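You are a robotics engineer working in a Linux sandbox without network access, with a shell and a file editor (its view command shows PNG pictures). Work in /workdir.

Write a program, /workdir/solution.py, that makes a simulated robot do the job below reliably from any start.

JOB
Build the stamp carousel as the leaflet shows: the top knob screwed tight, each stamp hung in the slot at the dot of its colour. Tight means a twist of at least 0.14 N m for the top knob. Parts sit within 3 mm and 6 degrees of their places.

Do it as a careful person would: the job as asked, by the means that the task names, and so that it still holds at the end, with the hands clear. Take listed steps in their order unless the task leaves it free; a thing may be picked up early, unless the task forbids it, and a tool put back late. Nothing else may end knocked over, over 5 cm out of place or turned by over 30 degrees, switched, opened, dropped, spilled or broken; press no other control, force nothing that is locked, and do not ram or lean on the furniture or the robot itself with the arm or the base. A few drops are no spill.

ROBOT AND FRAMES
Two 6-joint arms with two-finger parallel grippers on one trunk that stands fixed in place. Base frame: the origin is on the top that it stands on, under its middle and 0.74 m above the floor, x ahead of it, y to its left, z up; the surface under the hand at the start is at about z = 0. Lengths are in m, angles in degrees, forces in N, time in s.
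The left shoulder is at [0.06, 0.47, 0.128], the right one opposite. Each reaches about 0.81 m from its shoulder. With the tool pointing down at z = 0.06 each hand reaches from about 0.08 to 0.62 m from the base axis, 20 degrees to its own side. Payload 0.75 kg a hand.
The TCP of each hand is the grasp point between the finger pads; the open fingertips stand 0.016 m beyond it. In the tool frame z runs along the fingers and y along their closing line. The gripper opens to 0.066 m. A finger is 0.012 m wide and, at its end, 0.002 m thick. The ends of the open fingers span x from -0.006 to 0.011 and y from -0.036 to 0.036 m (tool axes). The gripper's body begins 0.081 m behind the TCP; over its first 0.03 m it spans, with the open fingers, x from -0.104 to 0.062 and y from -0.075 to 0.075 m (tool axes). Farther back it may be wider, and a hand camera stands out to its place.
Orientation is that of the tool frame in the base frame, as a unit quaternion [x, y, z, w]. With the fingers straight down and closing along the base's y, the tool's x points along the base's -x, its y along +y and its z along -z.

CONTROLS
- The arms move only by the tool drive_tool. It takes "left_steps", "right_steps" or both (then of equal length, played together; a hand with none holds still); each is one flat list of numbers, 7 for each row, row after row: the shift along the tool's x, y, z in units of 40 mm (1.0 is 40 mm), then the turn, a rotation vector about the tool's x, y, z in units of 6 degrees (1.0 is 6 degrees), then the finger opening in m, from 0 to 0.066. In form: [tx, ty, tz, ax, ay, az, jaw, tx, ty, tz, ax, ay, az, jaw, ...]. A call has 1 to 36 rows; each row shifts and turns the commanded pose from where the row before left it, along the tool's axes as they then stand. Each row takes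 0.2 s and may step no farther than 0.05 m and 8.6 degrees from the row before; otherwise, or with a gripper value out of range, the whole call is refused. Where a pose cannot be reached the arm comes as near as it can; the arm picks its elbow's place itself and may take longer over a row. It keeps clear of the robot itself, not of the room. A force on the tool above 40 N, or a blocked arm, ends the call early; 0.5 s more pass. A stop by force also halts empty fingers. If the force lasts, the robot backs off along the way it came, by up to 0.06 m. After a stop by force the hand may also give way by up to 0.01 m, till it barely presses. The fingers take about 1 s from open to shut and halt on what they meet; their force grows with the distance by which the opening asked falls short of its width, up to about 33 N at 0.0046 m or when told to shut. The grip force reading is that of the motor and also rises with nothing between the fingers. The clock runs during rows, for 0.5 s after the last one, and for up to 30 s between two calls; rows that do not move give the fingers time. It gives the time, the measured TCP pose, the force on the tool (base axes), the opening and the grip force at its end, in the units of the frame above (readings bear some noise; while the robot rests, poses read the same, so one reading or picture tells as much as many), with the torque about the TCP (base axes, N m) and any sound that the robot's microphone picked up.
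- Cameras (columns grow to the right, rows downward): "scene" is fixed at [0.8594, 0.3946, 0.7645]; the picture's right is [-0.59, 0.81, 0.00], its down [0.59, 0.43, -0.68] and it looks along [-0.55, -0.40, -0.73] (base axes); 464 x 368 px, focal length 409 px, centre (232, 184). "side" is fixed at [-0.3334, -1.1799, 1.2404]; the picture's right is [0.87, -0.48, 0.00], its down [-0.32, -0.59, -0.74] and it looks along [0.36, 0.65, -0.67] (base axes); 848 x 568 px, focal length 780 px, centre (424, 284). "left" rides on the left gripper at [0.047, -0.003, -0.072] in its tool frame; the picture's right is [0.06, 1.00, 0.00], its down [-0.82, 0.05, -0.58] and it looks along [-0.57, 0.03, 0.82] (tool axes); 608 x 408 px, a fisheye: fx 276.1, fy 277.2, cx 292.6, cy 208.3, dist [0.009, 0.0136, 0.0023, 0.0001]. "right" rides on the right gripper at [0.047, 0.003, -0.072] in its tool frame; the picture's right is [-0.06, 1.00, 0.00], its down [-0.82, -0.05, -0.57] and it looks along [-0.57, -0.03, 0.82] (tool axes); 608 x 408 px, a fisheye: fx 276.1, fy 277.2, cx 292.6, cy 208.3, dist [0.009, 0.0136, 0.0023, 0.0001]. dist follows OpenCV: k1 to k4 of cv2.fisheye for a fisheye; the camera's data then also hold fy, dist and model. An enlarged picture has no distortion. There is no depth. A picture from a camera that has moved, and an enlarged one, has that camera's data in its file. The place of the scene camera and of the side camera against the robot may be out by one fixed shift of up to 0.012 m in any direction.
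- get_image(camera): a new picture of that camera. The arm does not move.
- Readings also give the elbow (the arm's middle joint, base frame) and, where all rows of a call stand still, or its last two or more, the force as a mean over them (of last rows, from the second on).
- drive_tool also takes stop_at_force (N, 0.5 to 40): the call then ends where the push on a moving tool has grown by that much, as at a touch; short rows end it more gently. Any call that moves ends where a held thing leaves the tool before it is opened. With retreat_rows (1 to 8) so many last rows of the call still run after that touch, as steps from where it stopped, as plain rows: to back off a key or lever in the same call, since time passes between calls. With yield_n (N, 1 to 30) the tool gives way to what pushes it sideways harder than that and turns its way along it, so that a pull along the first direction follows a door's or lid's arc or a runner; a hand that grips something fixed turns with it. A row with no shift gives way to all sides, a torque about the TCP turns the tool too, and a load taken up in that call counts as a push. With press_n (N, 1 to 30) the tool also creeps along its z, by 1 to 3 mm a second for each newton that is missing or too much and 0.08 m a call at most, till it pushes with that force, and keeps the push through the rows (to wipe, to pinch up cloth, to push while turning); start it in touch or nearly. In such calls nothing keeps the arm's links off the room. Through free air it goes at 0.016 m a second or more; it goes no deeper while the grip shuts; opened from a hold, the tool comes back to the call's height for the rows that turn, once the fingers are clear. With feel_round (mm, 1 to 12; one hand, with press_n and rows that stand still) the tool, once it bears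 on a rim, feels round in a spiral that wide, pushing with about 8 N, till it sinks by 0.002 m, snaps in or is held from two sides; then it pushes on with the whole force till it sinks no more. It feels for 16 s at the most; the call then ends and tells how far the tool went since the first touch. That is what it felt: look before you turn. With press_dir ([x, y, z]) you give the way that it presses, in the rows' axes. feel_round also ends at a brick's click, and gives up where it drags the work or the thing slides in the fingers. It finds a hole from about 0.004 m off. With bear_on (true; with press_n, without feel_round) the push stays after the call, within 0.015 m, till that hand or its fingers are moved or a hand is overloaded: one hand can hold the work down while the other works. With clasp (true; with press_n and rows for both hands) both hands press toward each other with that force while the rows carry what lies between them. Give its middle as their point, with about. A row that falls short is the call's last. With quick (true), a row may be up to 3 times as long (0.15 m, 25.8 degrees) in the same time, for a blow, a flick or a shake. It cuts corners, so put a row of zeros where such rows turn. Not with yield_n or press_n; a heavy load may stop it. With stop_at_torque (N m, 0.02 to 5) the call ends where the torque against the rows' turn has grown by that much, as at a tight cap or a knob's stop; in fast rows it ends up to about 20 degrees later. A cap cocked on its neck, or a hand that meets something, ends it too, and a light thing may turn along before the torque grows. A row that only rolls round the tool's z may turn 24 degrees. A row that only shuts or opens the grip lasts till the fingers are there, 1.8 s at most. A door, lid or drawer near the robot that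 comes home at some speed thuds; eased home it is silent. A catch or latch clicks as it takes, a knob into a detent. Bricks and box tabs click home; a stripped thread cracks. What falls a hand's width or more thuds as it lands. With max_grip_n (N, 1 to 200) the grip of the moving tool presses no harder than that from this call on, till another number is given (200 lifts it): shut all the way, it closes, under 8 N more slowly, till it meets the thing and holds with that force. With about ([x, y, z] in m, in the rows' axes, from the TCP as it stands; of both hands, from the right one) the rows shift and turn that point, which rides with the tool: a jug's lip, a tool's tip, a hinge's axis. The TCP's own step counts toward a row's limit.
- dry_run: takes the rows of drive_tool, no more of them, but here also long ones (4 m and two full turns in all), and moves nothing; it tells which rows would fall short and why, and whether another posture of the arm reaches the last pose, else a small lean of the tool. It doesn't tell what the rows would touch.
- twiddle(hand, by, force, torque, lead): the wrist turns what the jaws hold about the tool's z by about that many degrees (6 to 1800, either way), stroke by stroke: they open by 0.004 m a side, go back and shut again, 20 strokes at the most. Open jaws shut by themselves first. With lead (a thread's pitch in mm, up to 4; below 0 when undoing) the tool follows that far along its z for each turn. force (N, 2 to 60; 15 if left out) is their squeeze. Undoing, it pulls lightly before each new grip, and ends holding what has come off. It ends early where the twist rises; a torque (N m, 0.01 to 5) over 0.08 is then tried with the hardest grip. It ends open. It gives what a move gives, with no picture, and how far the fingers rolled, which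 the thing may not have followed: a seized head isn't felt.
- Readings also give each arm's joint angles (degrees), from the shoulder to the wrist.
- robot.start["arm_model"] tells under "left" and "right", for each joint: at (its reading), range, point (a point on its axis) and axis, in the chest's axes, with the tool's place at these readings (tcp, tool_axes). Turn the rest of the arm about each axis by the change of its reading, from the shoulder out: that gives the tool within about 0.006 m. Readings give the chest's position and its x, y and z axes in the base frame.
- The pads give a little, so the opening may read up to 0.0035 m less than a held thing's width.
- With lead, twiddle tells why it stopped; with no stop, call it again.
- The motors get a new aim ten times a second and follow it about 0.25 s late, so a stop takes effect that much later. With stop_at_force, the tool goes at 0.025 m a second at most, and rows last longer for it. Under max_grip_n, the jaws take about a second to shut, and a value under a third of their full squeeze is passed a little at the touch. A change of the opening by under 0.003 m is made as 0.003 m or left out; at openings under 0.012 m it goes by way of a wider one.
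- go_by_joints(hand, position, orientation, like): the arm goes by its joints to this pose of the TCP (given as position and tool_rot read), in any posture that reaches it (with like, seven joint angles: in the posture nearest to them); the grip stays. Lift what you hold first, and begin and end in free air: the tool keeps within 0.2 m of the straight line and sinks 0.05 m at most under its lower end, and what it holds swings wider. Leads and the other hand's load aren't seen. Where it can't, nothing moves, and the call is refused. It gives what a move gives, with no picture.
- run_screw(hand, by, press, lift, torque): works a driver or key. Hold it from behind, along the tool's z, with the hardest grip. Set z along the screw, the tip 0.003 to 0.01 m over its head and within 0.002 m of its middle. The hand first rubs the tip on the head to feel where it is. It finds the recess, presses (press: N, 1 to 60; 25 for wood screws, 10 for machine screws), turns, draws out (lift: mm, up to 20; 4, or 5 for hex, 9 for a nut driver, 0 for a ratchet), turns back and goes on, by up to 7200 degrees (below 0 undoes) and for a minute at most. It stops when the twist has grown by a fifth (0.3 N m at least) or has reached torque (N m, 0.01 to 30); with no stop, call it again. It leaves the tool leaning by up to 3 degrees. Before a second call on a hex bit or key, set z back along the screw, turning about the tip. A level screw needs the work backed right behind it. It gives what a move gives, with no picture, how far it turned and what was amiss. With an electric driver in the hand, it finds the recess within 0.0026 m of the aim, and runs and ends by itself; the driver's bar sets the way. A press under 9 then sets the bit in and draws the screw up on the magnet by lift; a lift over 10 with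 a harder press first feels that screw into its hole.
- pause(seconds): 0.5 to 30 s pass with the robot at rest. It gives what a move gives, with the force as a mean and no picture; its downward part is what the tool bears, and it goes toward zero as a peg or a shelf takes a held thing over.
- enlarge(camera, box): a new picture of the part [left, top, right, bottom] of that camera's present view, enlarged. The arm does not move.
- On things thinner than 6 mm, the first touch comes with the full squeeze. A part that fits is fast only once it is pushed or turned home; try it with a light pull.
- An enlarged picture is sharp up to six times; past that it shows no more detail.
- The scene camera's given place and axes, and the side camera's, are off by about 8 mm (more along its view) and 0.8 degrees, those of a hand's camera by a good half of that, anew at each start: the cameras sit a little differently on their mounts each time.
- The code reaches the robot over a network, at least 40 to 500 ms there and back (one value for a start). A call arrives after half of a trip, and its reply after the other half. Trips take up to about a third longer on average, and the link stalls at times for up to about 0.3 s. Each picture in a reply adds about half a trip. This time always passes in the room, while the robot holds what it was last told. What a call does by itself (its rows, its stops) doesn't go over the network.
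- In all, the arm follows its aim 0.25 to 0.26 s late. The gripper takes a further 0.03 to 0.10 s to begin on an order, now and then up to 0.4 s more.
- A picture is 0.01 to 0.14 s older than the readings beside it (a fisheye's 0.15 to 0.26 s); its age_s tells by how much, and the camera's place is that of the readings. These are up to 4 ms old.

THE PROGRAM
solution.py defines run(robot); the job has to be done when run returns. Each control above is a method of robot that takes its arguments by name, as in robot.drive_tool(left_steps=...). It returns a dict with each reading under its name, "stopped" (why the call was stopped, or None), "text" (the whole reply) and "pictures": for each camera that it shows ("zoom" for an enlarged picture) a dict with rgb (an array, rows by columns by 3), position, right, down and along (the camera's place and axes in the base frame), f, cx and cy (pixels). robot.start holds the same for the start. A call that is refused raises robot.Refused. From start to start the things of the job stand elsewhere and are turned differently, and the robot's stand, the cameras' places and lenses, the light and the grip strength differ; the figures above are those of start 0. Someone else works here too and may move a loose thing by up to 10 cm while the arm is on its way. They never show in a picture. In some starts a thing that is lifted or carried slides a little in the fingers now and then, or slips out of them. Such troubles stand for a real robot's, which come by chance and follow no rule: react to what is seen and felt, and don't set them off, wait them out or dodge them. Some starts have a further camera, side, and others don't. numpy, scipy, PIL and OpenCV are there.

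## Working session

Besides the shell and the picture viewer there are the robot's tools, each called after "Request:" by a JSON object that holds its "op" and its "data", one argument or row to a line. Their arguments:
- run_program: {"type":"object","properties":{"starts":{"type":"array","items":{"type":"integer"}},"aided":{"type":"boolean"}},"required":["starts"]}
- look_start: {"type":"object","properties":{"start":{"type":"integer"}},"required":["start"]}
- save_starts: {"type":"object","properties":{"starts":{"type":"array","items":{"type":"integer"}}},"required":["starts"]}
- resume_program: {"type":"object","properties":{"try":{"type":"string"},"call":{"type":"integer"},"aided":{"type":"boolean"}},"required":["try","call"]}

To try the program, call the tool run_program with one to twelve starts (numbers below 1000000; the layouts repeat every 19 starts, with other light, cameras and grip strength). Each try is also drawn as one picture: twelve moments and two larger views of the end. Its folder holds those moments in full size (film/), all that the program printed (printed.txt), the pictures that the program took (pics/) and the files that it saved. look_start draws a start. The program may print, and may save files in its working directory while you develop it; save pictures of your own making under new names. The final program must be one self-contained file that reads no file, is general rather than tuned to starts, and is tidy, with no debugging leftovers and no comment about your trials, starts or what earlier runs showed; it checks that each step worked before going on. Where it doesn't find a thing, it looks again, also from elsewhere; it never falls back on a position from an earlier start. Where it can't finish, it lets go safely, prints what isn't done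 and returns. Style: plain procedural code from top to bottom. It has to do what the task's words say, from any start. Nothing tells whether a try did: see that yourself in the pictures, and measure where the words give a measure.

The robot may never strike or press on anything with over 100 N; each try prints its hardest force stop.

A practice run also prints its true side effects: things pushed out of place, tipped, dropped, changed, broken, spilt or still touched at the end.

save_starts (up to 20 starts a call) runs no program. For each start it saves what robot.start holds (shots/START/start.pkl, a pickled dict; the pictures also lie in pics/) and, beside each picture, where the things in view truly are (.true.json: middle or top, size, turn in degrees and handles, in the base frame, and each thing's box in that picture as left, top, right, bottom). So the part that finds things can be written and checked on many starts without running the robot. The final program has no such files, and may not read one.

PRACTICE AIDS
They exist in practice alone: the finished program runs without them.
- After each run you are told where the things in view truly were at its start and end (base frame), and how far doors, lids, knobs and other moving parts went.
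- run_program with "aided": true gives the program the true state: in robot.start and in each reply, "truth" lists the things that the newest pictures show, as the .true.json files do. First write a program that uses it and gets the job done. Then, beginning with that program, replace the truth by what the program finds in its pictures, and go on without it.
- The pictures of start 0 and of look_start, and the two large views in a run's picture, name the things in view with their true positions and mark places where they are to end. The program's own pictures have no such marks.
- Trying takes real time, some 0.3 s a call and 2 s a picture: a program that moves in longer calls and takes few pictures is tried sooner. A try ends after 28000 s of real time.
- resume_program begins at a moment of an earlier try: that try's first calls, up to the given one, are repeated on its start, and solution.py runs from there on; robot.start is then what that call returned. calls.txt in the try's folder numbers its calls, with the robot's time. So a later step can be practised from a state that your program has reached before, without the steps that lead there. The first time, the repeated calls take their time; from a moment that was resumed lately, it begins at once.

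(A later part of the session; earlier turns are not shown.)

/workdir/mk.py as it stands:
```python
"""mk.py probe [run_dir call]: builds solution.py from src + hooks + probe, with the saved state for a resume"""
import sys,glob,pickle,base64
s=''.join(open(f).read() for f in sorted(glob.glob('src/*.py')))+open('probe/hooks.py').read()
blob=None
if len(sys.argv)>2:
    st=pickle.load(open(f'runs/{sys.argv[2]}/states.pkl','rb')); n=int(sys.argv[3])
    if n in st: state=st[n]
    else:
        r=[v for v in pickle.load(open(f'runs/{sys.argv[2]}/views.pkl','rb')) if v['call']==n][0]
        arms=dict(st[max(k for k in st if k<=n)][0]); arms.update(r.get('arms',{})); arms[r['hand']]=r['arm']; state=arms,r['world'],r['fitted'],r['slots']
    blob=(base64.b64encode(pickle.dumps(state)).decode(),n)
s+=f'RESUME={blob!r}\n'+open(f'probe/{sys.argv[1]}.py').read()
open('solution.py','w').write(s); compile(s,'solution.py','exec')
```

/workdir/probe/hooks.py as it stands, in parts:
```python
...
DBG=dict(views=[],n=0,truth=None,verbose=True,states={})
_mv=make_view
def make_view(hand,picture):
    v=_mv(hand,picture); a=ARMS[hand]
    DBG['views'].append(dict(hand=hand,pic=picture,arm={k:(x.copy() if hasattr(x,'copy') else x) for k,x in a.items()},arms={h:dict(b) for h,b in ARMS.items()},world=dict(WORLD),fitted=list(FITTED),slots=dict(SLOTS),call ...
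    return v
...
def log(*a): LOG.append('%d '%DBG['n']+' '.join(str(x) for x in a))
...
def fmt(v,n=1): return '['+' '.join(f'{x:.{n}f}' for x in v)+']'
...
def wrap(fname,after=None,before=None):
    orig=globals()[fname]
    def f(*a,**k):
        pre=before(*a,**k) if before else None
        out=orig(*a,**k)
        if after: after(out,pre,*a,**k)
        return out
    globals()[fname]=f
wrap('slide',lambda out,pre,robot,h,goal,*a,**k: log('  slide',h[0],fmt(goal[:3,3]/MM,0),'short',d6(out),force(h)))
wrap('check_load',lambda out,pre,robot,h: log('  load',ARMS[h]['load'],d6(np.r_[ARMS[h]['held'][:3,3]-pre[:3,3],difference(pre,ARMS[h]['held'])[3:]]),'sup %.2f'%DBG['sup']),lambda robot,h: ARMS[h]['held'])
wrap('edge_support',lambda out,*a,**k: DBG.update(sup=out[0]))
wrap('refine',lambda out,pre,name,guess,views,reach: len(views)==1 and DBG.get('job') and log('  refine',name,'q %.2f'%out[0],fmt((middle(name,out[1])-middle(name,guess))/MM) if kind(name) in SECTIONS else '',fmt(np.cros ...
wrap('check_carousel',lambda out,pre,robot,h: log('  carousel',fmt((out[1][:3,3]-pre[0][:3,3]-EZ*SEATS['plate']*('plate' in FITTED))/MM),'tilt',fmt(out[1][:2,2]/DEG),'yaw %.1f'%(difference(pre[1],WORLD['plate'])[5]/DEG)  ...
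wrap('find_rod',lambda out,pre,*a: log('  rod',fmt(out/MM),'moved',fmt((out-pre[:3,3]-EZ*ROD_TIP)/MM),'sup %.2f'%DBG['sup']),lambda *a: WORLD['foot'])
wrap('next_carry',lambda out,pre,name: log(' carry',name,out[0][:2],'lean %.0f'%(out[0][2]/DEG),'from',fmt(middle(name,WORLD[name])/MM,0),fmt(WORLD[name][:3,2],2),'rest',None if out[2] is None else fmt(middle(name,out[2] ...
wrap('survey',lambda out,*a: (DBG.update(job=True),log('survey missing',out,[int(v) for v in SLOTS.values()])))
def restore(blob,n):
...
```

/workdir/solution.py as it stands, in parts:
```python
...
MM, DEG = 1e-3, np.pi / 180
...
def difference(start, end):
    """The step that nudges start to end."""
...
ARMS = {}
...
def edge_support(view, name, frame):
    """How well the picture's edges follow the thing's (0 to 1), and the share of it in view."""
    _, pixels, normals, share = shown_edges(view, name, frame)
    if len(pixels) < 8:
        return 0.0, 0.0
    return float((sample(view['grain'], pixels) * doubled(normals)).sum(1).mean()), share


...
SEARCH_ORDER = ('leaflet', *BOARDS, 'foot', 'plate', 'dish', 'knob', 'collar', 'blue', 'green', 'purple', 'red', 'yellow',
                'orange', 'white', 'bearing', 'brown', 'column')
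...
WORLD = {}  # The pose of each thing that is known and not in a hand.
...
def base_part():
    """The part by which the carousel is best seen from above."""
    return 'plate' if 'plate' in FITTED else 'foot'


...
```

Request:
{"op": "run_program", "data": {
  "starts": [34,24,23],
  "aided": true
}}

```text
start 34: the program ran to its end; ended at 154 s after 51 calls; force stops 0; side effects: none; picture: runs/027_start34/film.png
truly, at the start (base frame, m): carousel foot middle [0.365, 0.01, 0.083], turned -90.0 degrees; chrome column middle [0.41, 0.385, 0.038], turned 35.0 degrees; brass bearing middle [0.334, 0.351, 0.013], turned -93.0 degrees; slotted plate middle [0.333, 0.238, 0.02], turned -93.0 degrees; teal collar middle [0.274, 0.355, 0.018], turned -93.0 degrees; clip dish middle [0.441, -0.352, 0.018], turned -9.0 degrees; round stamp middle [0.4, -0.2, 0.04], turned -90.0 degrees; round stamp middle [0.283, -0.249, 0.04], turned -146.0 degrees; round stamp middle [0.375, -0.316, 0.04], turned 34.0 degrees; round stamp middle [0.32, -0.142, 0.04], turned -90.0 degrees; round stamp middle [0.295, -0.314, 0.04], turned -17.0 degrees; round stamp middle [0.4, -0.258, 0.04], turned -90.0 degrees; round stamp middle [0.32, -0.2, 0.04], turned -90.0 degrees; round stamp middle [0.4, -0.142, 0.04], turned -90.0 degrees; top knob middle [0.33, -0.411, 0.019], turned 134.0 degrees; stamp board middle [0.355, -0.27, 0.004], turned -90.0 degrees
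truly, at the end (base frame, m): carousel foot middle [0.234, -0.035, 0.083], turned -84.0 degrees; chrome column middle [0.41, 0.385, 0.038], turned 35.0 degrees; brass bearing middle [0.334, 0.351, 0.013], turned -93.0 degrees; slotted plate middle [0.333, 0.238, 0.02], turned -93.0 degrees; teal collar middle [0.274, 0.355, 0.018], turned -93.0 degrees; clip dish middle [0.441, -0.352, 0.018], turned -9.0 degrees; round stamp middle [0.4, -0.2, 0.04], turned -90.0 degrees; round stamp middle [0.283, -0.249, 0.04], turned -146.0 degrees; round stamp middle [0.375, -0.316, 0.04], turned 34.0 degrees; round stamp middle [0.32, -0.142, 0.04], turned -90.0 degrees; round stamp middle [0.295, -0.314, 0.04], turned -17.0 degrees; round stamp middle [0.4, -0.258, 0.04], turned -90.0 degrees; round stamp middle [0.32, -0.2, 0.04], turned -90.0 degrees; round stamp middle [0.4, -0.142, 0.04], turned -90.0 degrees; top knob middle [0.33, -0.411, 0.019], turned 134.0 degrees; stamp board middle [0.355, -0.27, 0.004], turned -90.0 degrees
IndexError('too many indices for array: array is 1-dimensional, but 2 were indexed')

start 24: the program ran to its end; ended at 150 s after 54 calls; force stops 0; side effects: none; picture: runs/027_start24/film.png
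truly, at the start (base frame, m): carousel foot middle [0.365, 0.01, 0.083], turned -90.0 degrees; chrome column middle [0.404, 0.335, 0.038], turned -10.0 degrees; brass bearing middle [0.461, 0.343, 0.011], turned 151.0 degrees; slotted plate middle [0.339, 0.225, 0.02], turned -100.0 degrees; teal collar middle [0.294, 0.348, 0.018], turned -100.0 degrees; clip dish middle [0.4, -0.388, 0.018], turned -90.0 degrees; round stamp middle [0.4, -0.2, 0.04], turned -90.0 degrees; round stamp middle [0.32, -0.258, 0.04], turned -90.0 degrees; round stamp middle [0.338, -0.306, 0.04], turned -107.0 degrees; round stamp middle [0.32, -0.142, 0.04], turned -90.0 degrees; round stamp middle [0.27, -0.31, 0.04], turned -146.0 degrees; round stamp middle [0.433, -0.269, 0.04], turned 69.0 degrees; round stamp middle [0.32, -0.2, 0.04], turned -90.0 degrees; round stamp middle [0.4, -0.142, 0.04], turned -90.0 degrees; top knob middle [0.32, -0.388, 0.019], turned 0.0 degrees; stamp board middle [0.355, -0.27, 0.004], turned -90.0 degrees
truly, at the end (base frame, m): carousel foot middle [0.226, -0.038, 0.083], turned -88.0 degrees; chrome column middle [0.404, 0.335, 0.038], turned -10.0 degrees; brass bearing middle [0.461, 0.343, 0.011], turned 151.0 degrees; slotted plate middle [0.339, 0.225, 0.02], turned -100.0 degrees; teal collar middle [0.294, 0.348, 0.018], turned -100.0 degrees; clip dish middle [0.4, -0.388, 0.018], turned -90.0 degrees; round stamp middle [0.4, -0.2, 0.04], turned -90.0 degrees; round stamp middle [0.32, -0.258, 0.04], turned -90.0 degrees; round stamp middle [0.338, -0.306, 0.04], turned -107.0 degrees; round stamp middle [0.32, -0.142, 0.04], turned -90.0 degrees; round stamp middle [0.27, -0.31, 0.04], turned -146.0 degrees; round stamp middle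 [0.433, -0.269, 0.04], turned 69.0 degrees; round stamp middle [0.32, -0.2, 0.04], turned -90.0 degrees; round stamp middle [0.4, -0.142, 0.04], turned -90.0 degrees; top knob middle [0.32, -0.388, 0.019], turned 0.0 degrees; stamp board middle [0.355, -0.27, 0.004], turned -90.0 degrees
IndexError('too many indices for array: array is 1-dimensional, but 2 were indexed')

start 23: the program ran to its end; ended at 152 s after 51 calls; force stops 0; side effects: none; picture: runs/027_start23/film.png
truly, at the start (base frame, m): carousel foot middle [0.365, 0.01, 0.083], turned -90.0 degrees; chrome column middle [0.4, 0.351, 0.038], turned 49.0 degrees; brass bearing middle [0.353, 0.329, 0.013], turned -93.0 degrees; slotted plate middle [0.353, 0.216, 0.02], turned -93.0 degrees; teal collar middle [0.293, 0.333, 0.018], turned -93.0 degrees; clip dish middle [0.449, -0.383, 0.017], turned -173.0 degrees; round stamp middle [0.4, -0.2, 0.04], turned -90.0 degrees; round stamp middle [0.273, -0.247, 0.04], turned -19.0 degrees; round stamp middle [0.4, -0.316, 0.04], turned -90.0 degrees; round stamp middle [0.32, -0.142, 0.04], turned -90.0 degrees; round stamp middle [0.228, -0.396, 0.032], turned -30.0 degrees; round stamp middle [0.4, -0.258, 0.04], turned -90.0 degrees; round stamp middle [0.32, -0.2, 0.04], turned -90.0 degrees; round stamp middle [0.4, -0.142, 0.04], turned -90.0 degrees; top knob middle [0.374, -0.401, 0.019], turned 19.0 degrees; stamp board middle [0.355, -0.27, 0.004], turned -90.0 degrees
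truly, at the end (base frame, m): carousel foot middle [0.232, -0.04, 0.083], turned -87.0 degrees; chrome column middle [0.4, 0.351, 0.038], turned 49.0 degrees; brass bearing middle [0.353, 0.329, 0.013], turned -93.0 degrees; slotted plate middle [0.353, 0.216, 0.02], turned -93.0 degrees; teal collar middle [0.293, 0.333, 0.018], turned -93.0 degrees; clip dish middle [0.449, -0.383, 0.017], turned -173.0 degrees; round stamp middle [0.4, -0.2, 0.04], turned -90.0 degrees; round stamp middle [0.273, -0.247, 0.04], turned -19.0 degrees; round stamp middle [0.4, -0.316, 0.04], turned -90.0 degrees; round stamp middle [0.32, -0.142, 0.04], turned -90.0 degrees; round stamp middle [0.228, -0.396, 0.032], turned -30.0 degrees; round stamp middle [0.4, -0.258, 0.04], turned -90.0 degrees; round stamp middle [0.32, -0.2, 0.04], turned -90.0 degrees; round stamp middle [0.4, -0.142, 0.04], turned -90.0 degrees; top knob middle [0.374, -0.401, 0.019], turned 19.0 degrees; stamp board middle [0.355, -0.27, 0.004], turned -90.0 degrees
IndexError('too many indices for array: array is 1-dimensional, but 2 were indexed')
```

```bash
cd /workdir && python - <<'E'
s=open('/workdir/probe/hooks.py').read()
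i=s.index("wrap('check_carousel'"); j=s.index('\n',i)
s=s[:i]+"wrap('locate_carousel',lambda out,pre,*a: log('  carousel',None if out is None else fmt((out[:3,3]-pre[:3,3])/MM)+' tilt'+fmt(out[:2,2]/DEG)+' yaw %.1f'%(difference(pre,out)[5]/DEG),'sup %.2f'%DBG['sup']),lambda *a: WORLD[base_part()])"+s[j:]
s=s.replace("wrap('check_load',","wrap('measure_load',").replace("'sup %.2f'%DBG['sup']),lambda robot,h: ARMS[h]['held'])","out,'sup %.2f'%edge_support(dict(DBG['view'],camera=ARMS[h]['mount']),ARMS[h]['load'],ARMS[h]['held'])[0]),lambda robot,h: ARMS[h]['held'])")
s=s.replace("    v=_mv(hand,picture); a=ARMS[hand]","    v=_mv(hand,picture); a=ARMS[hand]; DBG['view']=v")
s=s.replace("log('survey missing',out,","log('survey missing',[n for n in SEARCH_ORDER if n not in WORLD],")
open('/workdir/probe/hooks.py','w').write(s)
E
python mk.py p4; python -m pyflakes solution.py 2>/dev/null | head
```

```text
(no output)
```

Request:
{"op": "run_program", "data": {
  "starts": [20,27,32],
  "aided": true
}}

```text
start 20: the program ran to its end; ended at 417 s after 207 calls; force stops 0; side effects: none; picture: runs/028_start20/film.png
truly, at the start (base frame, m): carousel foot middle [0.265, 0.01, 0.083], turned -90.0 degrees; chrome column middle [0.286, 0.317, 0.038], turned -89.0 degrees; brass bearing middle [0.226, 0.316, 0.013], turned -89.0 degrees; slotted plate middle [0.233, 0.203, 0.02], turned -89.0 degrees; teal collar middle [0.166, 0.315, 0.018], turned -89.0 degrees; clip dish middle [0.329, -0.39, 0.018], turned -93.0 degrees; round stamp middle [0.3, -0.2, 0.04], turned -90.0 degrees; round stamp middle [0.22, -0.258, 0.04], turned -90.0 degrees; round stamp middle [0.393, -0.317, 0.013], turned 93.0 degrees; round stamp middle [0.22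, -0.142, 0.04], turned -90.0 degrees; round stamp middle [0.212, -0.326, 0.04], turned 88.0 degrees; round stamp middle [0.34, -0.256, 0.04], turned 107.0 degrees; round stamp middle [0.22, -0.2, 0.04], turned -90.0 degrees; round stamp middle [0.3, -0.142, 0.04], turned -90.0 degrees; top knob middle [0.264, -0.386, 0.019], turned -165.0 degrees; leaflet middle [0.474, -0.052, 0.133], turned -91.0 degrees
truly, at the end (base frame, m): carousel foot middle [0.229, -0.024, 0.083], turned -90.0 degrees; chrome column middle [0.229, -0.024, 0.05], turned -129.0 degrees; brass bearing middle [0.228, -0.024, 0.085], turned -110.0 degrees; slotted plate middle [0.229, -0.025, 0.102], turned -104.0 degrees; teal collar middle [0.166, 0.315, 0.018], turned -89.0 degrees; clip dish middle [0.329, -0.39, 0.018], turned -93.0 degrees; round stamp middle [0.3, -0.2, 0.04], turned -90.0 degrees; round stamp middle [0.22, -0.258, 0.04], turned -90.0 degrees; round stamp middle [0.393, -0.317, 0.013], turned 93.0 degrees; round stamp middle [0.22, -0.142, 0.04], turned -90.0 degrees; round stamp middle [0.212, -0.326, 0.04], turned 88.0 degrees; round stamp middle [0.34, -0.256, 0.04], turned 107.0 degrees; round stamp middle [0.22, -0.2, 0.04], turned -90.0 degrees; round stamp middle [0.3, -0.142, 0.04], turned -90.0 degrees; top knob middle [0.264, -0.386, 0.019], turned -165.0 degrees; stamp board middle [0.255, -0.27, 0.004], turned -90.0 degrees
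ValueError('cannot reshape array of size 0 into shape (0,2)')
Trying again: the collar is not where it was | Trying again: the collar is not where it was

start 27: the program ran to its end; ended at 652 s after 257 calls; force stops 0; side effects: none; picture: runs/028_start27/film.png
truly, at the start (base frame, m): carousel foot middle [0.315, -0.04, 0.083], turned -90.0 degrees; chrome column middle [0.364, 0.311, 0.038], turned -83.0 degrees; brass bearing middle [0.37, 0.361, 0.011], turned 8.0 degrees; slotted plate middle [0.26, 0.218, 0.02], turned -103.0 degrees; teal collar middle [0.219, 0.36, 0.018], turned 150.0 degrees; clip dish middle [0.353, -0.447, 0.018], turned 24.0 degrees; round stamp middle [0.35, -0.25, 0.04], turned -90.0 degrees; round stamp middle [0.27, -0.308, 0.04], turned -90.0 degrees; round stamp middle [0.449, -0.361, 0.013], turned 82.0 degrees; round stamp middle [0.27, -0.192, 0.04], turned -90.0 degrees; round stamp middle [0.27, -0.366, 0.04], turned -90.0 degrees; round stamp middle [0.327, -0.348, 0.04], turned -155.0 degrees; round stamp middle [0.27, -0.25, 0.04], turned -90.0 degrees; round stamp middle [0.35, -0.192, 0.04], turned -90.0 degrees; top knob middle [0.288, -0.44, 0.019], turned 79.0 degrees; leaflet middle [0.555, -0.04, 0.133], turned -90.0 degrees
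truly, at the end (base frame, m): carousel foot middle [0.247, -0.048, 0.083], turned -57.0 degrees; chrome column middle [0.247, -0.048, 0.05], turned -107.0 degrees; brass bearing middle [0.247, -0.048, 0.085], turned -145.0 degrees; slotted plate middle [0.247, -0.048, 0.102], turned -115.0 degrees; teal collar middle [0.246, -0.048, 0.124], turned 178.0 degrees; clip dish middle [0.247, -0.047, 0.144], turned 83.0 degrees; round stamp middle [0.35, -0.25, 0.04], turned -90.0 degrees; round stamp middle [0.27, -0.308, 0.04], turned -90.0 degrees; round stamp middle [0.449, -0.361, 0.013], turned 82.0 degrees; round stamp middle [0.27, -0.192, 0.04], turned -90.0 degrees; round stamp middle [0.27, -0.366, 0.04], turned -90.0 degrees; round stamp middle [0.327, -0.348, 0.04], turned -155.0 degrees; round stamp middle [0.27, -0.25, 0.04], turned -90.0 degrees; round stamp middle [0.35, -0.192, 0.04], turned -90.0 degrees; top knob middle [0.247, -0.048, 0.172], turned 145.0 degrees; leaflet middle [0.555, -0.04, 0.133], turned -90.0 degrees
SystemError()
Trying again: the carousel is not where it was

start 32: the program ran to its end; ended at 840 s after 286 calls; force stops 0; side effects: none; picture: runs/028_start32/film.png
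truly, at the start (base frame, m): carousel foot middle [0.265, -0.04, 0.083], turned -90.0 degrees; chrome column middle [0.28, 0.308, 0.038], turned -100.0 degrees; brass bearing middle [0.305, 0.36, 0.01], turned -22.0 degrees; slotted plate middle [0.208, 0.205, 0.02], turned -100.0 degrees; teal collar middle [0.195, 0.359, 0.018], turned 131.0 degrees; clip dish middle [0.332, -0.438, 0.018], turned 54.0 degrees; round stamp middle [0.3, -0.25, 0.04], turned -90.0 degrees; round stamp middle [0.17, -0.313, 0.04], turned 161.0 degrees; round stamp middle [0.3, -0.366, 0.04], turned -90.0 degrees; round stamp middle [0.22, -0.192, 0.04], turned -90.0 degrees; round stamp middle [0.189, -0.4, 0.04], turned 176.0 degrees; round stamp middle [0.394, -0.353, 0.013], turned -66.0 degrees; round stamp middle [0.22, -0.25, 0.04], turned -90.0 degrees; round stamp middle [0.3, -0.192, 0.04], turned -90.0 degrees; top knob middle [0.253, -0.436, 0.019], turned -99.0 degrees; leaflet middle [0.502, -0.065, 0.133], turned -89.0 degrees
truly, at the end (base frame, m): carousel foot middle [0.236, -0.055, 0.083], turned -90.0 degrees; chrome column middle [0.236, -0.055, 0.05], turned -136.0 degrees; brass bearing middle [0.236, -0.055, 0.085], turned -177.0 degrees; slotted plate middle [0.236, -0.055, 0.102], turned -103.0 degrees; teal collar middle [0.236, -0.056, 0.124], turned 39.0 degrees; clip dish middle [0.236, -0.055, 0.144], turned 36.0 degrees; round stamp middle [0.3, -0.247, 0.04], turned -89.0 degrees; round stamp middle [0.17, -0.311, 0.04], turned 162.0 degrees; round stamp middle [0.301, -0.362, 0.04], turned -90.0 degrees; round stamp middle [0.219, -0.189, 0.04], turned -89.0 degrees; round stamp middle [0.19, -0.398, 0.04], turned 177.0 degrees; round stamp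 middle [0.394, -0.353, 0.013], turned -66.0 degrees; round stamp middle [0.22, -0.247, 0.04], turned -89.0 degrees; round stamp middle [0.299, -0.189, 0.04], turned -89.0 degrees; top knob middle [0.236, -0.055, 0.172], turned -53.0 degrees; leaflet middle [0.502, -0.065, 0.133], turned -89.0 degrees
SystemError()
Trying again: the collar is not where it was
```

```bash
cd /workdir && for s in 27 32; do sed -n '/===== hover/,$p' runs/028_start$s/log.txt | cut -c1-260 | head -22; done; grep -v slide runs/028_start20/log.txt | tail -22 | cut -c1-150; grep -h "noted" runs/028_*/log.txt
```

```text
247 ===== hover t=554
248 over [249.1 -49.7 176.9] [([0.247, -0.048, 0.187], 0, 139.0)] [([0.247, -0.048, 0.083], 0, -57.0)] [([0.247, -0.047, 0.102], 0, -115.0)] [5 10 3] w27.3 g22 [-0.19 0.17 0.05] q6 -1
249   slide r [249 -50 191] short [-0.3 -0.5 0.3][-0.2 0.1 -0.0] [-0 -0 0] w27.3 g22
250   slide r [249 -50 181] short [-0.1 -0.3 -1.6][-0.1 -0.1 0.0] [0 2 4] w26.8 g22
251 down [248.7 -49.2 162.5] [([0.247, -0.048, 0.173], 0, 139.0)] [([0.247, -0.048, 0.083], 0, -57.0)] [([0.247, -0.047, 0.102], 0, -115.0)] [0 2 4] w26.8 g22 [-0.18 0.10 0.00] q6 -1
252 twiddle t=618 ['fingers rolled: 360.0', 'strokes: 8'] [2 4 3] w42.5 g0
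253 twiddled [249.1 -48.2 166.2] [([0.247, -0.048, 0.172], 0, 145.0)] [([0.247, -0.048, 0.083], 0, -57.0)] [([0.247, -0.048, 0.102], 0, -115.0)] [2 4 3] w42.5 g0 [-0.26 0.05 0.02] q6 127
254 STOPPED twiddle the force on the tool changed by as much as was asked; the commanded pose is now the measured one
254 twiddle t=647 ['fingers rolled: 0.0', 'strokes: 0'] [-1 -1 -2] w65.6 g0
255 twiddled [249.6 -49.4 203.7] [([0.247, -0.048, 0.172], 0, 145.0)] [([0.247, -0.048, 0.083], 0, -57.0)] [([0.247, -0.048, 0.102], 0, -115.0)] [-1 -1 -2] w65.6 g0 [0.30 -0.04 0.03] q6 142
256 STOPPED twiddle the jaws are shut, and hold nothing
256 twiddle t=652 ['fingers rolled: 0.0', 'strokes: 0'] [-3 -5 -4] w0.0 g6
257 twiddled [249.3 -49.9 206.6] [([0.247, -0.048, 0.172], 0, 145.0)] [([0.247, -0.048, 0.083], 0, -57.0)] [([0.247, -0.048, 0.102], 0, -115.0)] [-3 -5 -4] w0.0 g6 [0.06 -0.11 0.00] q6 143
257 Traceback (most recent call last):
  File "solution.py", line 1860, in run
    try: _run(Spy(robot))
         ~~~~^^^^^^^^^^^^
  File "solution.py", line 1780, in run
    if all(carry_out(robot, name) for name in STACK):
       ~~~^^^^^^^^^^^^^^^^^^^^^^^^^^^^^^^^^^^^^^^^^^
  File "solution.py", line 1780, in <genexpr>
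    if all(carry_out(robot, name) for name in STACK):
273 ===== hover t=575
274 over [242.1 -53.8 174.3] [([0.242, -0.053, 0.186], 0, -38.0)] [([0.242, -0.052, 0.083], 0, -93.0)] [([0.242, -0.053, 0.102], 0, -105.0)] [7 13 3] w27.3 g21 [-0.20 0.04 0.00] q6 -4
275   slide r [242 -54 190] short [-1.1 0.2 -0.6][-0.1 -0.1 0.0] [5 11 3] w27.3 g22
276   slide r [242 -54 190] short [-0.7 -0.2 0.3][-0.1 -0.0 0.1] [6 11 3] w27.3 g21
277   slide r [242 -54 180] short [0.2 -0.2 -2.5][-0.4 0.2 0.0] [6 12 5] w27.2 g21
278 down [242.0 -52.9 162.0] [([0.242, -0.052, 0.173], 0, -38.0)] [([0.242, -0.052, 0.083], 0, -93.0)] [([0.242, -0.053, 0.102], 0, -105.0)] [6 12 5] w27.2 g21 [-0.12 0.16 0.06] q6 -4
279 twiddle t=652 ['fingers rolled: 349.0', 'strokes: 5'] [2 4 -2] w66.0 g0
280 twiddled [240.2 -57.0 147.7] [([0.242, -0.052, 0.172], 0, -26.0)] [([0.242, -0.052, 0.083], 0, -93.0)] [([0.242, -0.053, 0.102], 0, -105.0)] [2 4 -2] w66.0 g0 [0.21 -0.07 0.01] q6 169
281 twiddle t=721 ['fingers rolled: 83.0', 'strokes: 3'] [4 7 3] w65.8 g0
282 twiddled [237.0 -55.1 131.6] [([0.236, -0.055, 0.172], 0, -53.0)] [([0.236, -0.055, 0.083], 0, -90.0)] [([0.236, -0.055, 0.102], 0, -103.0)] [4 7 3] w65.8 g0 [-0.14 0.08 0.02] q6 173
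283 STOPPED twiddle the arm has no room for the strokes
283 twiddle t=778 ['fingers rolled: 3.0', 'strokes: 3'] [2 5 3] w50.0 g12
284 twiddled [236.1 -57.0 127.3] [([0.236, -0.055, 0.172], 0, -53.0)] [([0.236, -0.055, 0.083], 0, -90.0)] [([0.236, -0.055, 0.102], 0, -103.0)] [2 5 3] w50.0 g12 [-0.08 0.00 0.02] q6 175
285 twiddle t=839 ['fingers rolled: 42.0', 'strokes: 3'] [2 7 3] w66.0 g0
286 twiddled [235.3 -58.6 124.5] [([0.236, -0.055, 0.172], 0, -53.0)] [([0.236, -0.055, 0.083], 0, -90.0)] [([0.236, -0.055, 0.102], 0, -103.0)] [2 7 3] w66.0 g0 [-0.20 0.08 0.05] q6 175
286 Traceback (most recent call last):
  File "solution.py", line 1860, in run
    try: _run(Spy(robot))
         ~~~~^^^^^^^^^^^^
  File "solution.py", line 1780, in run
    if all(carry_out(robot, name) for name in STACK):
       ~~~^^^^^^^^^^^^^^^^^^^^^^^^^^^^^^^^^^^^^^^^^^
171  carry collar ('left', 'collar') lean -55 from [162 317 18] [0.99 -0.14 -0.00] rest [500 295 10][0.00 0.00 1.00]
173   refine collar q 0.04 [-1.7 0.0 -0.6] [0.0 0.2 0.4]
173 PRINT Trying again: the collar is not where it was
188   carousel [0.1 1.5 0.5] tilt[0.1 -0.1] yaw -0.1 sup 0.71
188   noted collar False None sup -0.08
188   review True missing ['green']
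188  carry collar ('left', 'collar') lean -55 from [162 318 18] [1.00 0.03 -0.00] rest [500 295 10][0.00 0.00 1.00]
190   refine collar q 0.11 [0.3 -1.3 0.1] [0.0 -0.0 2.1]
190 PRINT Trying again: the collar is not where it was
207 ~~~~~~~^^^^^^^^^^^^^^
  File "solution.py", line 1227, in fit_plate
    plate = max(fits, key=lambda frame: evidence('plate', frame, views))
  File "solution.py", line 1227, in <lambda>
    plate = max(fits, key=lambda frame: evidence('plate', frame, views))
                                        ~~~~~~~~^^^^^^^^^^^^^^^^^^^^^^^
  File "solution.py", line 606, in evidence
    total += ((sample(view['grain'], pixels) * doubled(normals)).sum(1) - 0.2).sum()
               ~~~~~~^^^^^^^^^^^^^^^^^^^^^^^
  File "solution.py", line 408, in sample
    spots = np.clip(pixels, -9999, 9999).astype(np.float32).reshape(-1, pixels.shape[-2], 2)
ValueError: cannot reshape array of size 0 into shape (0,2)

83   noted column True [0.0 0.0 0.0] sup 0.65
112   noted bearing True [0.0 0.0 0.0] sup 0.79
171   noted plate True [0.0 0.0 0.0] sup 0.69
188   noted collar False None sup -0.08
66   noted column False [93.2 342.7 -11.6] sup -0.27
111   noted column True [0.0 0.0 0.0] sup 0.74
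139   noted bearing True [0.0 0.0 0.0] sup 0.78
173   noted plate True [0.0 0.0 0.0] sup 0.77
202   noted collar True [0.0 0.0 0.0] sup 0.76
231   noted dish True [0.0 0.0 0.0] sup 0.78
83   noted column True [0.0 0.0 0.0] sup 0.77
115   noted bearing True [0.0 0.0 0.0] sup 0.78
174   noted plate True [0.0 0.0 0.0] sup 0.74
191   noted collar False None sup -0.08
222   noted collar True [0.0 0.0 0.0] sup 0.76
257   noted dish True [0.0 0.0 0.0] sup 0.75
```

```bash
cd /workdir && wc -l src/*.py && cat src/a_base.py src/b_arm.py
```

```text
   58 src/a_base.py
  174 src/b_arm.py
  159 src/c_shapes.py
  228 src/d_vision.py
  187 src/e_find.py
  113 src/f_calib.py
  167 src/g_room.py
   92 src/h_survey.py
  119 src/i_carousel.py
  133 src/j_plan.py
  125 src/k_handle.py
  164 src/l_steps.py
   68 src/m_run.py
 1787 total
"""Builds the stamp carousel. Lengths are in m, angles in rad, poses are 4 x 4 matrices."""
import cv2
import numpy as np
from scipy.optimize import linear_sum_assignment
from scipy.spatial.transform import Rotation

MM, DEG = 1e-3, np.pi / 180
EX, EY, EZ = np.eye(3)
SIDE = {'left': 1.0, 'right': -1.0}


class Trouble(Exception):
    """A step did not work."""


# ---------------------------------------------------------------- poses

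def unit(v):
    return v / (np.linalg.norm(v, axis=-1, keepdims=True) + 1e-12)


def pose(position=(0, 0, 0), rotation=np.eye(3)):
    result = np.eye(4)
    result[:3, :3], result[:3, 3] = rotation, position
    return result


def turn(rotvec):
    return pose(rotation=cv2.Rodrigues(np.asarray(rotvec, float))[0])


def inverse(frame):
    return pose(-frame[:3, 3] @ frame[:3, :3], frame[:3, :3].T)


def apply(frame, points):
    return points @ frame[:3, :3].T + frame[:3, 3]


def nudge(frame, step):
    """The frame shifted by step[:3] and turned about its origin by step[3:], in the outer axes."""
    return pose(frame[:3, 3] + step[:3], turn(step[3:])[:3, :3] @ frame[:3, :3])


def difference(start, end):
    """The step that nudges start to end."""
    rotation = end[:3, :3] @ start[:3, :3].T
    axis = (rotation[(2, 0, 1), (1, 2, 0)] - rotation[(1, 2, 0), (2, 0, 1)]) / 2
    sine, cosine = np.linalg.norm(axis), (np.trace(rotation) - 1) / 2
    rotvec = axis * np.arctan2(sine, cosine) / (sine + 1e-15) if cosine > 0 else cv2.Rodrigues(rotation)[0].ravel()
    return np.concatenate([end[:3, 3] - start[:3, 3], rotvec])


def pointing_down(position, yaw, pitch=0.0):
    """A tool pose with the fingers down and the camera facing along yaw; pitch makes it look steeper."""
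    return pose(position) @ turn(EZ * yaw) @ turn(EY * (np.pi + pitch))


# ---------------------------------------------------------------- arms

UPPER_ARM, FOREARM, WRIST_TO_TCP = np.array([0.0595, 0.0, 0.3]), 0.3, 0.1998
JOINT_LOW = np.array([-170, -98, 10, -110, 10, -170]) * DEG
JOINT_HIGH = np.array([170, 66, 168, 110, 122, 170]) * DEG
FRICTION_LAG = np.array([0.12, 0.6, 0.35, 0.17, 0.28, 0.08]) * DEG
OPEN = 0.066
ARMS = {}


def shoulder(hand):
    return np.array([0.06, 0.47 * SIDE[hand], 0.128])


def other_hand(hand):
    return 'left' if hand == 'right' else 'right'


def links(hand, q):
    """Frames of the upper arm, the forearm and the tool of an ideal arm."""
    s = SIDE[hand]
    upper = pose(shoulder(hand)) @ turn(-s * q[0] * EZ) @ turn(q[1] * EY)
    fore = upper @ pose(UPPER_ARM) @ turn((q[2] - np.pi / 2) * EY)
    wrist = fore @ pose(FOREARM * EX) @ turn(-s * q[3] * EX) @ turn(q[4] * EY) @ turn(-s * q[5] * EX)
    return upper, fore, wrist @ pose(WRIST_TO_TCP * EX) @ turn(np.pi / 2 * EY)


def ideal_joints(hand, tool):
    """Joint angles of an ideal arm for a tool pose, or None if it is too far away."""
    s = SIDE[hand]
    x, y, z = tool[:3, 3] - WRIST_TO_TCP * tool[:3, 2] - shoulder(hand)
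    reach, upper = np.sqrt(x * x + y * y + z * z), np.linalg.norm(UPPER_ARM)
    if not 0.05 < reach < upper + FOREARM:
        return None
    at_shoulder = np.arccos((upper ** 2 + reach ** 2 - FOREARM ** 2) / (2 * upper * reach))
    at_elbow = np.arccos((upper ** 2 + FOREARM ** 2 - reach ** 2) / (2 * upper * FOREARM))
    crook, heading = np.arctan2(UPPER_ARM[0], UPPER_ARM[2]), np.arctan2(y, x)
    lift = np.arctan2(np.hypot(x, y), z) - at_shoulder - crook
    bend = np.pi - at_elbow + crook
    m = (turn((np.pi / 2 - lift - bend) * EY) @ turn(-heading * EZ) @ tool @ turn(-np.pi / 2 * EY))
    return np.array([-s * heading, lift, bend, -s * np.arctan2(m[1, 0], -m[2, 0]),
                     np.arccos(np.clip(m[0, 0], -1, 1)), -s * np.arctan2(m[0, 1], m[0, 2])])


def stand(errors):
    return nudge(np.eye(4), errors[6:12])


def true_tool(hand, q, errors=None):
    """Where the tool is at these readings; errors are six joint offsets and the stand's misplacement."""
    errors = ARMS[hand]['errors'] if errors is None else errors
    return stand(errors) @ links(hand, q + errors[:6])[2]


def joints_for(hand, tool):
    """The readings at which the tool truly has this pose, or None if it is out of reach."""
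    errors = ARMS[hand]['errors']
    q = ideal_joints(hand, inverse(stand(errors)) @ tool)
    if q is None or np.any(q - errors[:6] < JOINT_LOW) or np.any(q - errors[:6] > JOINT_HIGH):
        return None
    return q - errors[:6]


def tool_now(hand):
    return true_tool(hand, ARMS[hand]['q'])


def read_tool(reply, hand):
    return pose(reply[hand + '_position'], Rotation.from_quat(reply[hand + '_tool_rot']).as_matrix())


def take_readings(reply, hand):
    """Notes the opening and the joint angles, which are read both directly and by way of the tool's pose."""
    coarse = np.delete(reply[hand + '_joint angles'], 2) * DEG
    fine = ideal_joints(hand, read_tool(reply, hand))
    agree = fine is not None and np.abs(fine - coarse).max() < 0.4 * DEG
    ARMS[hand].update(q=0.35 * fine + 0.65 * coarse if agree else coarse, width=reply[hand + '_gripper_width'])


def send(robot, hand, aims, **options):
    """Drives the commanded pose through the aims, a row each."""
    arm, rows = ARMS[hand], []
    for aim in aims:
        step = difference(np.eye(4), inverse(arm['aim']) @ aim)
        parts = int(max(np.linalg.norm(step[:3]) / 0.045, np.linalg.norm(step[3:]) / (8 * DEG))) + 1
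        for k in range(1, parts + 1):
            row = difference(np.eye(4), inverse(nudge(np.eye(4), step * (k - 1) / parts))
                             @ nudge(np.eye(4), step * k / parts))
            rows.append([*(row[:3] / 0.04), *(row[3:] / (6 * DEG)), arm['jaw']])
        arm['aim'] = aim
    for first in range(0, len(rows), 36):
        reply = robot.drive_tool(**{hand + '_steps': np.ravel(rows[first:first + 36]).tolist()}, **options)
        take_readings(reply, hand)
        if reply['stopped']:
            break
    return reply


def sag(hand, q):
    """How far the joints give way to gravity."""
    reach = np.linalg.norm((apply(links(hand, q)[2], -0.15 * EZ) - shoulder(hand))[:2])
    return ARMS[hand]['bias'] + np.array([0, 2.05 * reach, 0.45, 0, 0, 0]) * DEG


def follow(robot, hand, path, learn=True, **options):
    """Runs through joint angles, leading each joint by its sag and its friction."""
    arm, aims = ARMS[hand], []
    before = arm['q']
    for q in path:
        turning = np.abs(q - before) > 0.03 * DEG
        arm['order'] = np.where(turning, q - sag(hand, q) + np.sign(q - before) * FRICTION_LAG, arm['order'])
        before = np.where(turning, q, before)
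        aims.append(links(hand, arm['order'])[2])
    reply = send(robot, hand, aims + aims[-1:], **options)
    if learn and not reply['stopped']:
        arm['bias'] = arm['bias'] + 0.4 * (arm['q'] - path[-1])
    return reply


def eased(count):
    """Fractions of a way that start and end gently."""
    return (1 - np.cos(np.pi * np.arange(1, count + 1) / count)) / 2


def row_count(start, end, stride):
    step = difference(start, end)
    return 2 + int(1.5 * max(np.linalg.norm(step[:3]) / stride, np.linalg.norm(step[3:]) / (8 * DEG)))


def straight_path(hand, start, end, stride=0.03):
    """Joint angles along a straight line between two tool poses, or None if part of it is out of reach."""
    step = difference(start, end)
    path = [joints_for(hand, nudge(start, step * f)) for f in eased(row_count(start, end, stride))]
    if any(q is None for q in path) or np.abs(np.diff(path, axis=0)).max() > 60 * DEG:
        return None
    return path


def swing_path(hand, q_start, q_end):
    count = max(row_count(true_tool(hand, q_start), true_tool(hand, q_end), 0.04),
                int(np.abs(q_end - q_start).max() / (7 * DEG)))
    return [q_start + f * (q_end - q_start) for f in eased(count)]


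def aim_is_lost(hand):
    """A call that stops early leaves the commanded pose at the measured one."""
    arm = ARMS[hand]
    arm.update(order=arm['q'], aim=links(hand, arm['q'])[2])


def synchronise(robot, hand):
    """Makes the commanded pose a known one, right where the arm is."""
    arm = ARMS[hand]
    arm['order'] = arm['q'] - sag(hand, arm['q'])
    arm['aim'] = links(hand, arm['order'])[2]
    take_readings(robot.go_by_joints(
        hand=hand, position=arm['aim'][:3, 3].tolist(),
        orientation=Rotation.from_matrix(arm['aim'][:3, :3]).as_quat().tolist(),
        like=np.insert(arm['order'] / DEG, 2, 0.0).tolist()), hand)


def set_up_arm(robot, hand):
    tool, picture = read_tool(robot.start, hand), robot.start['pictures'][hand]
    mount = inverse(tool) @ given_camera(picture)
    ARMS[hand] = dict(errors=np.zeros(12), bias=np.zeros(6), aim=tool, jaw=OPEN, load=None, way_out=[], busy=False,
                      lens=lens_of(picture), given_mount=mount, mount=mount)
    take_readings(robot.start, hand)


def given_camera(picture):
    axes = np.column_stack([picture['right'], picture['down'], picture['along']])
    return pose(picture['position'], Rotation.from_matrix(axes).as_matrix())
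```

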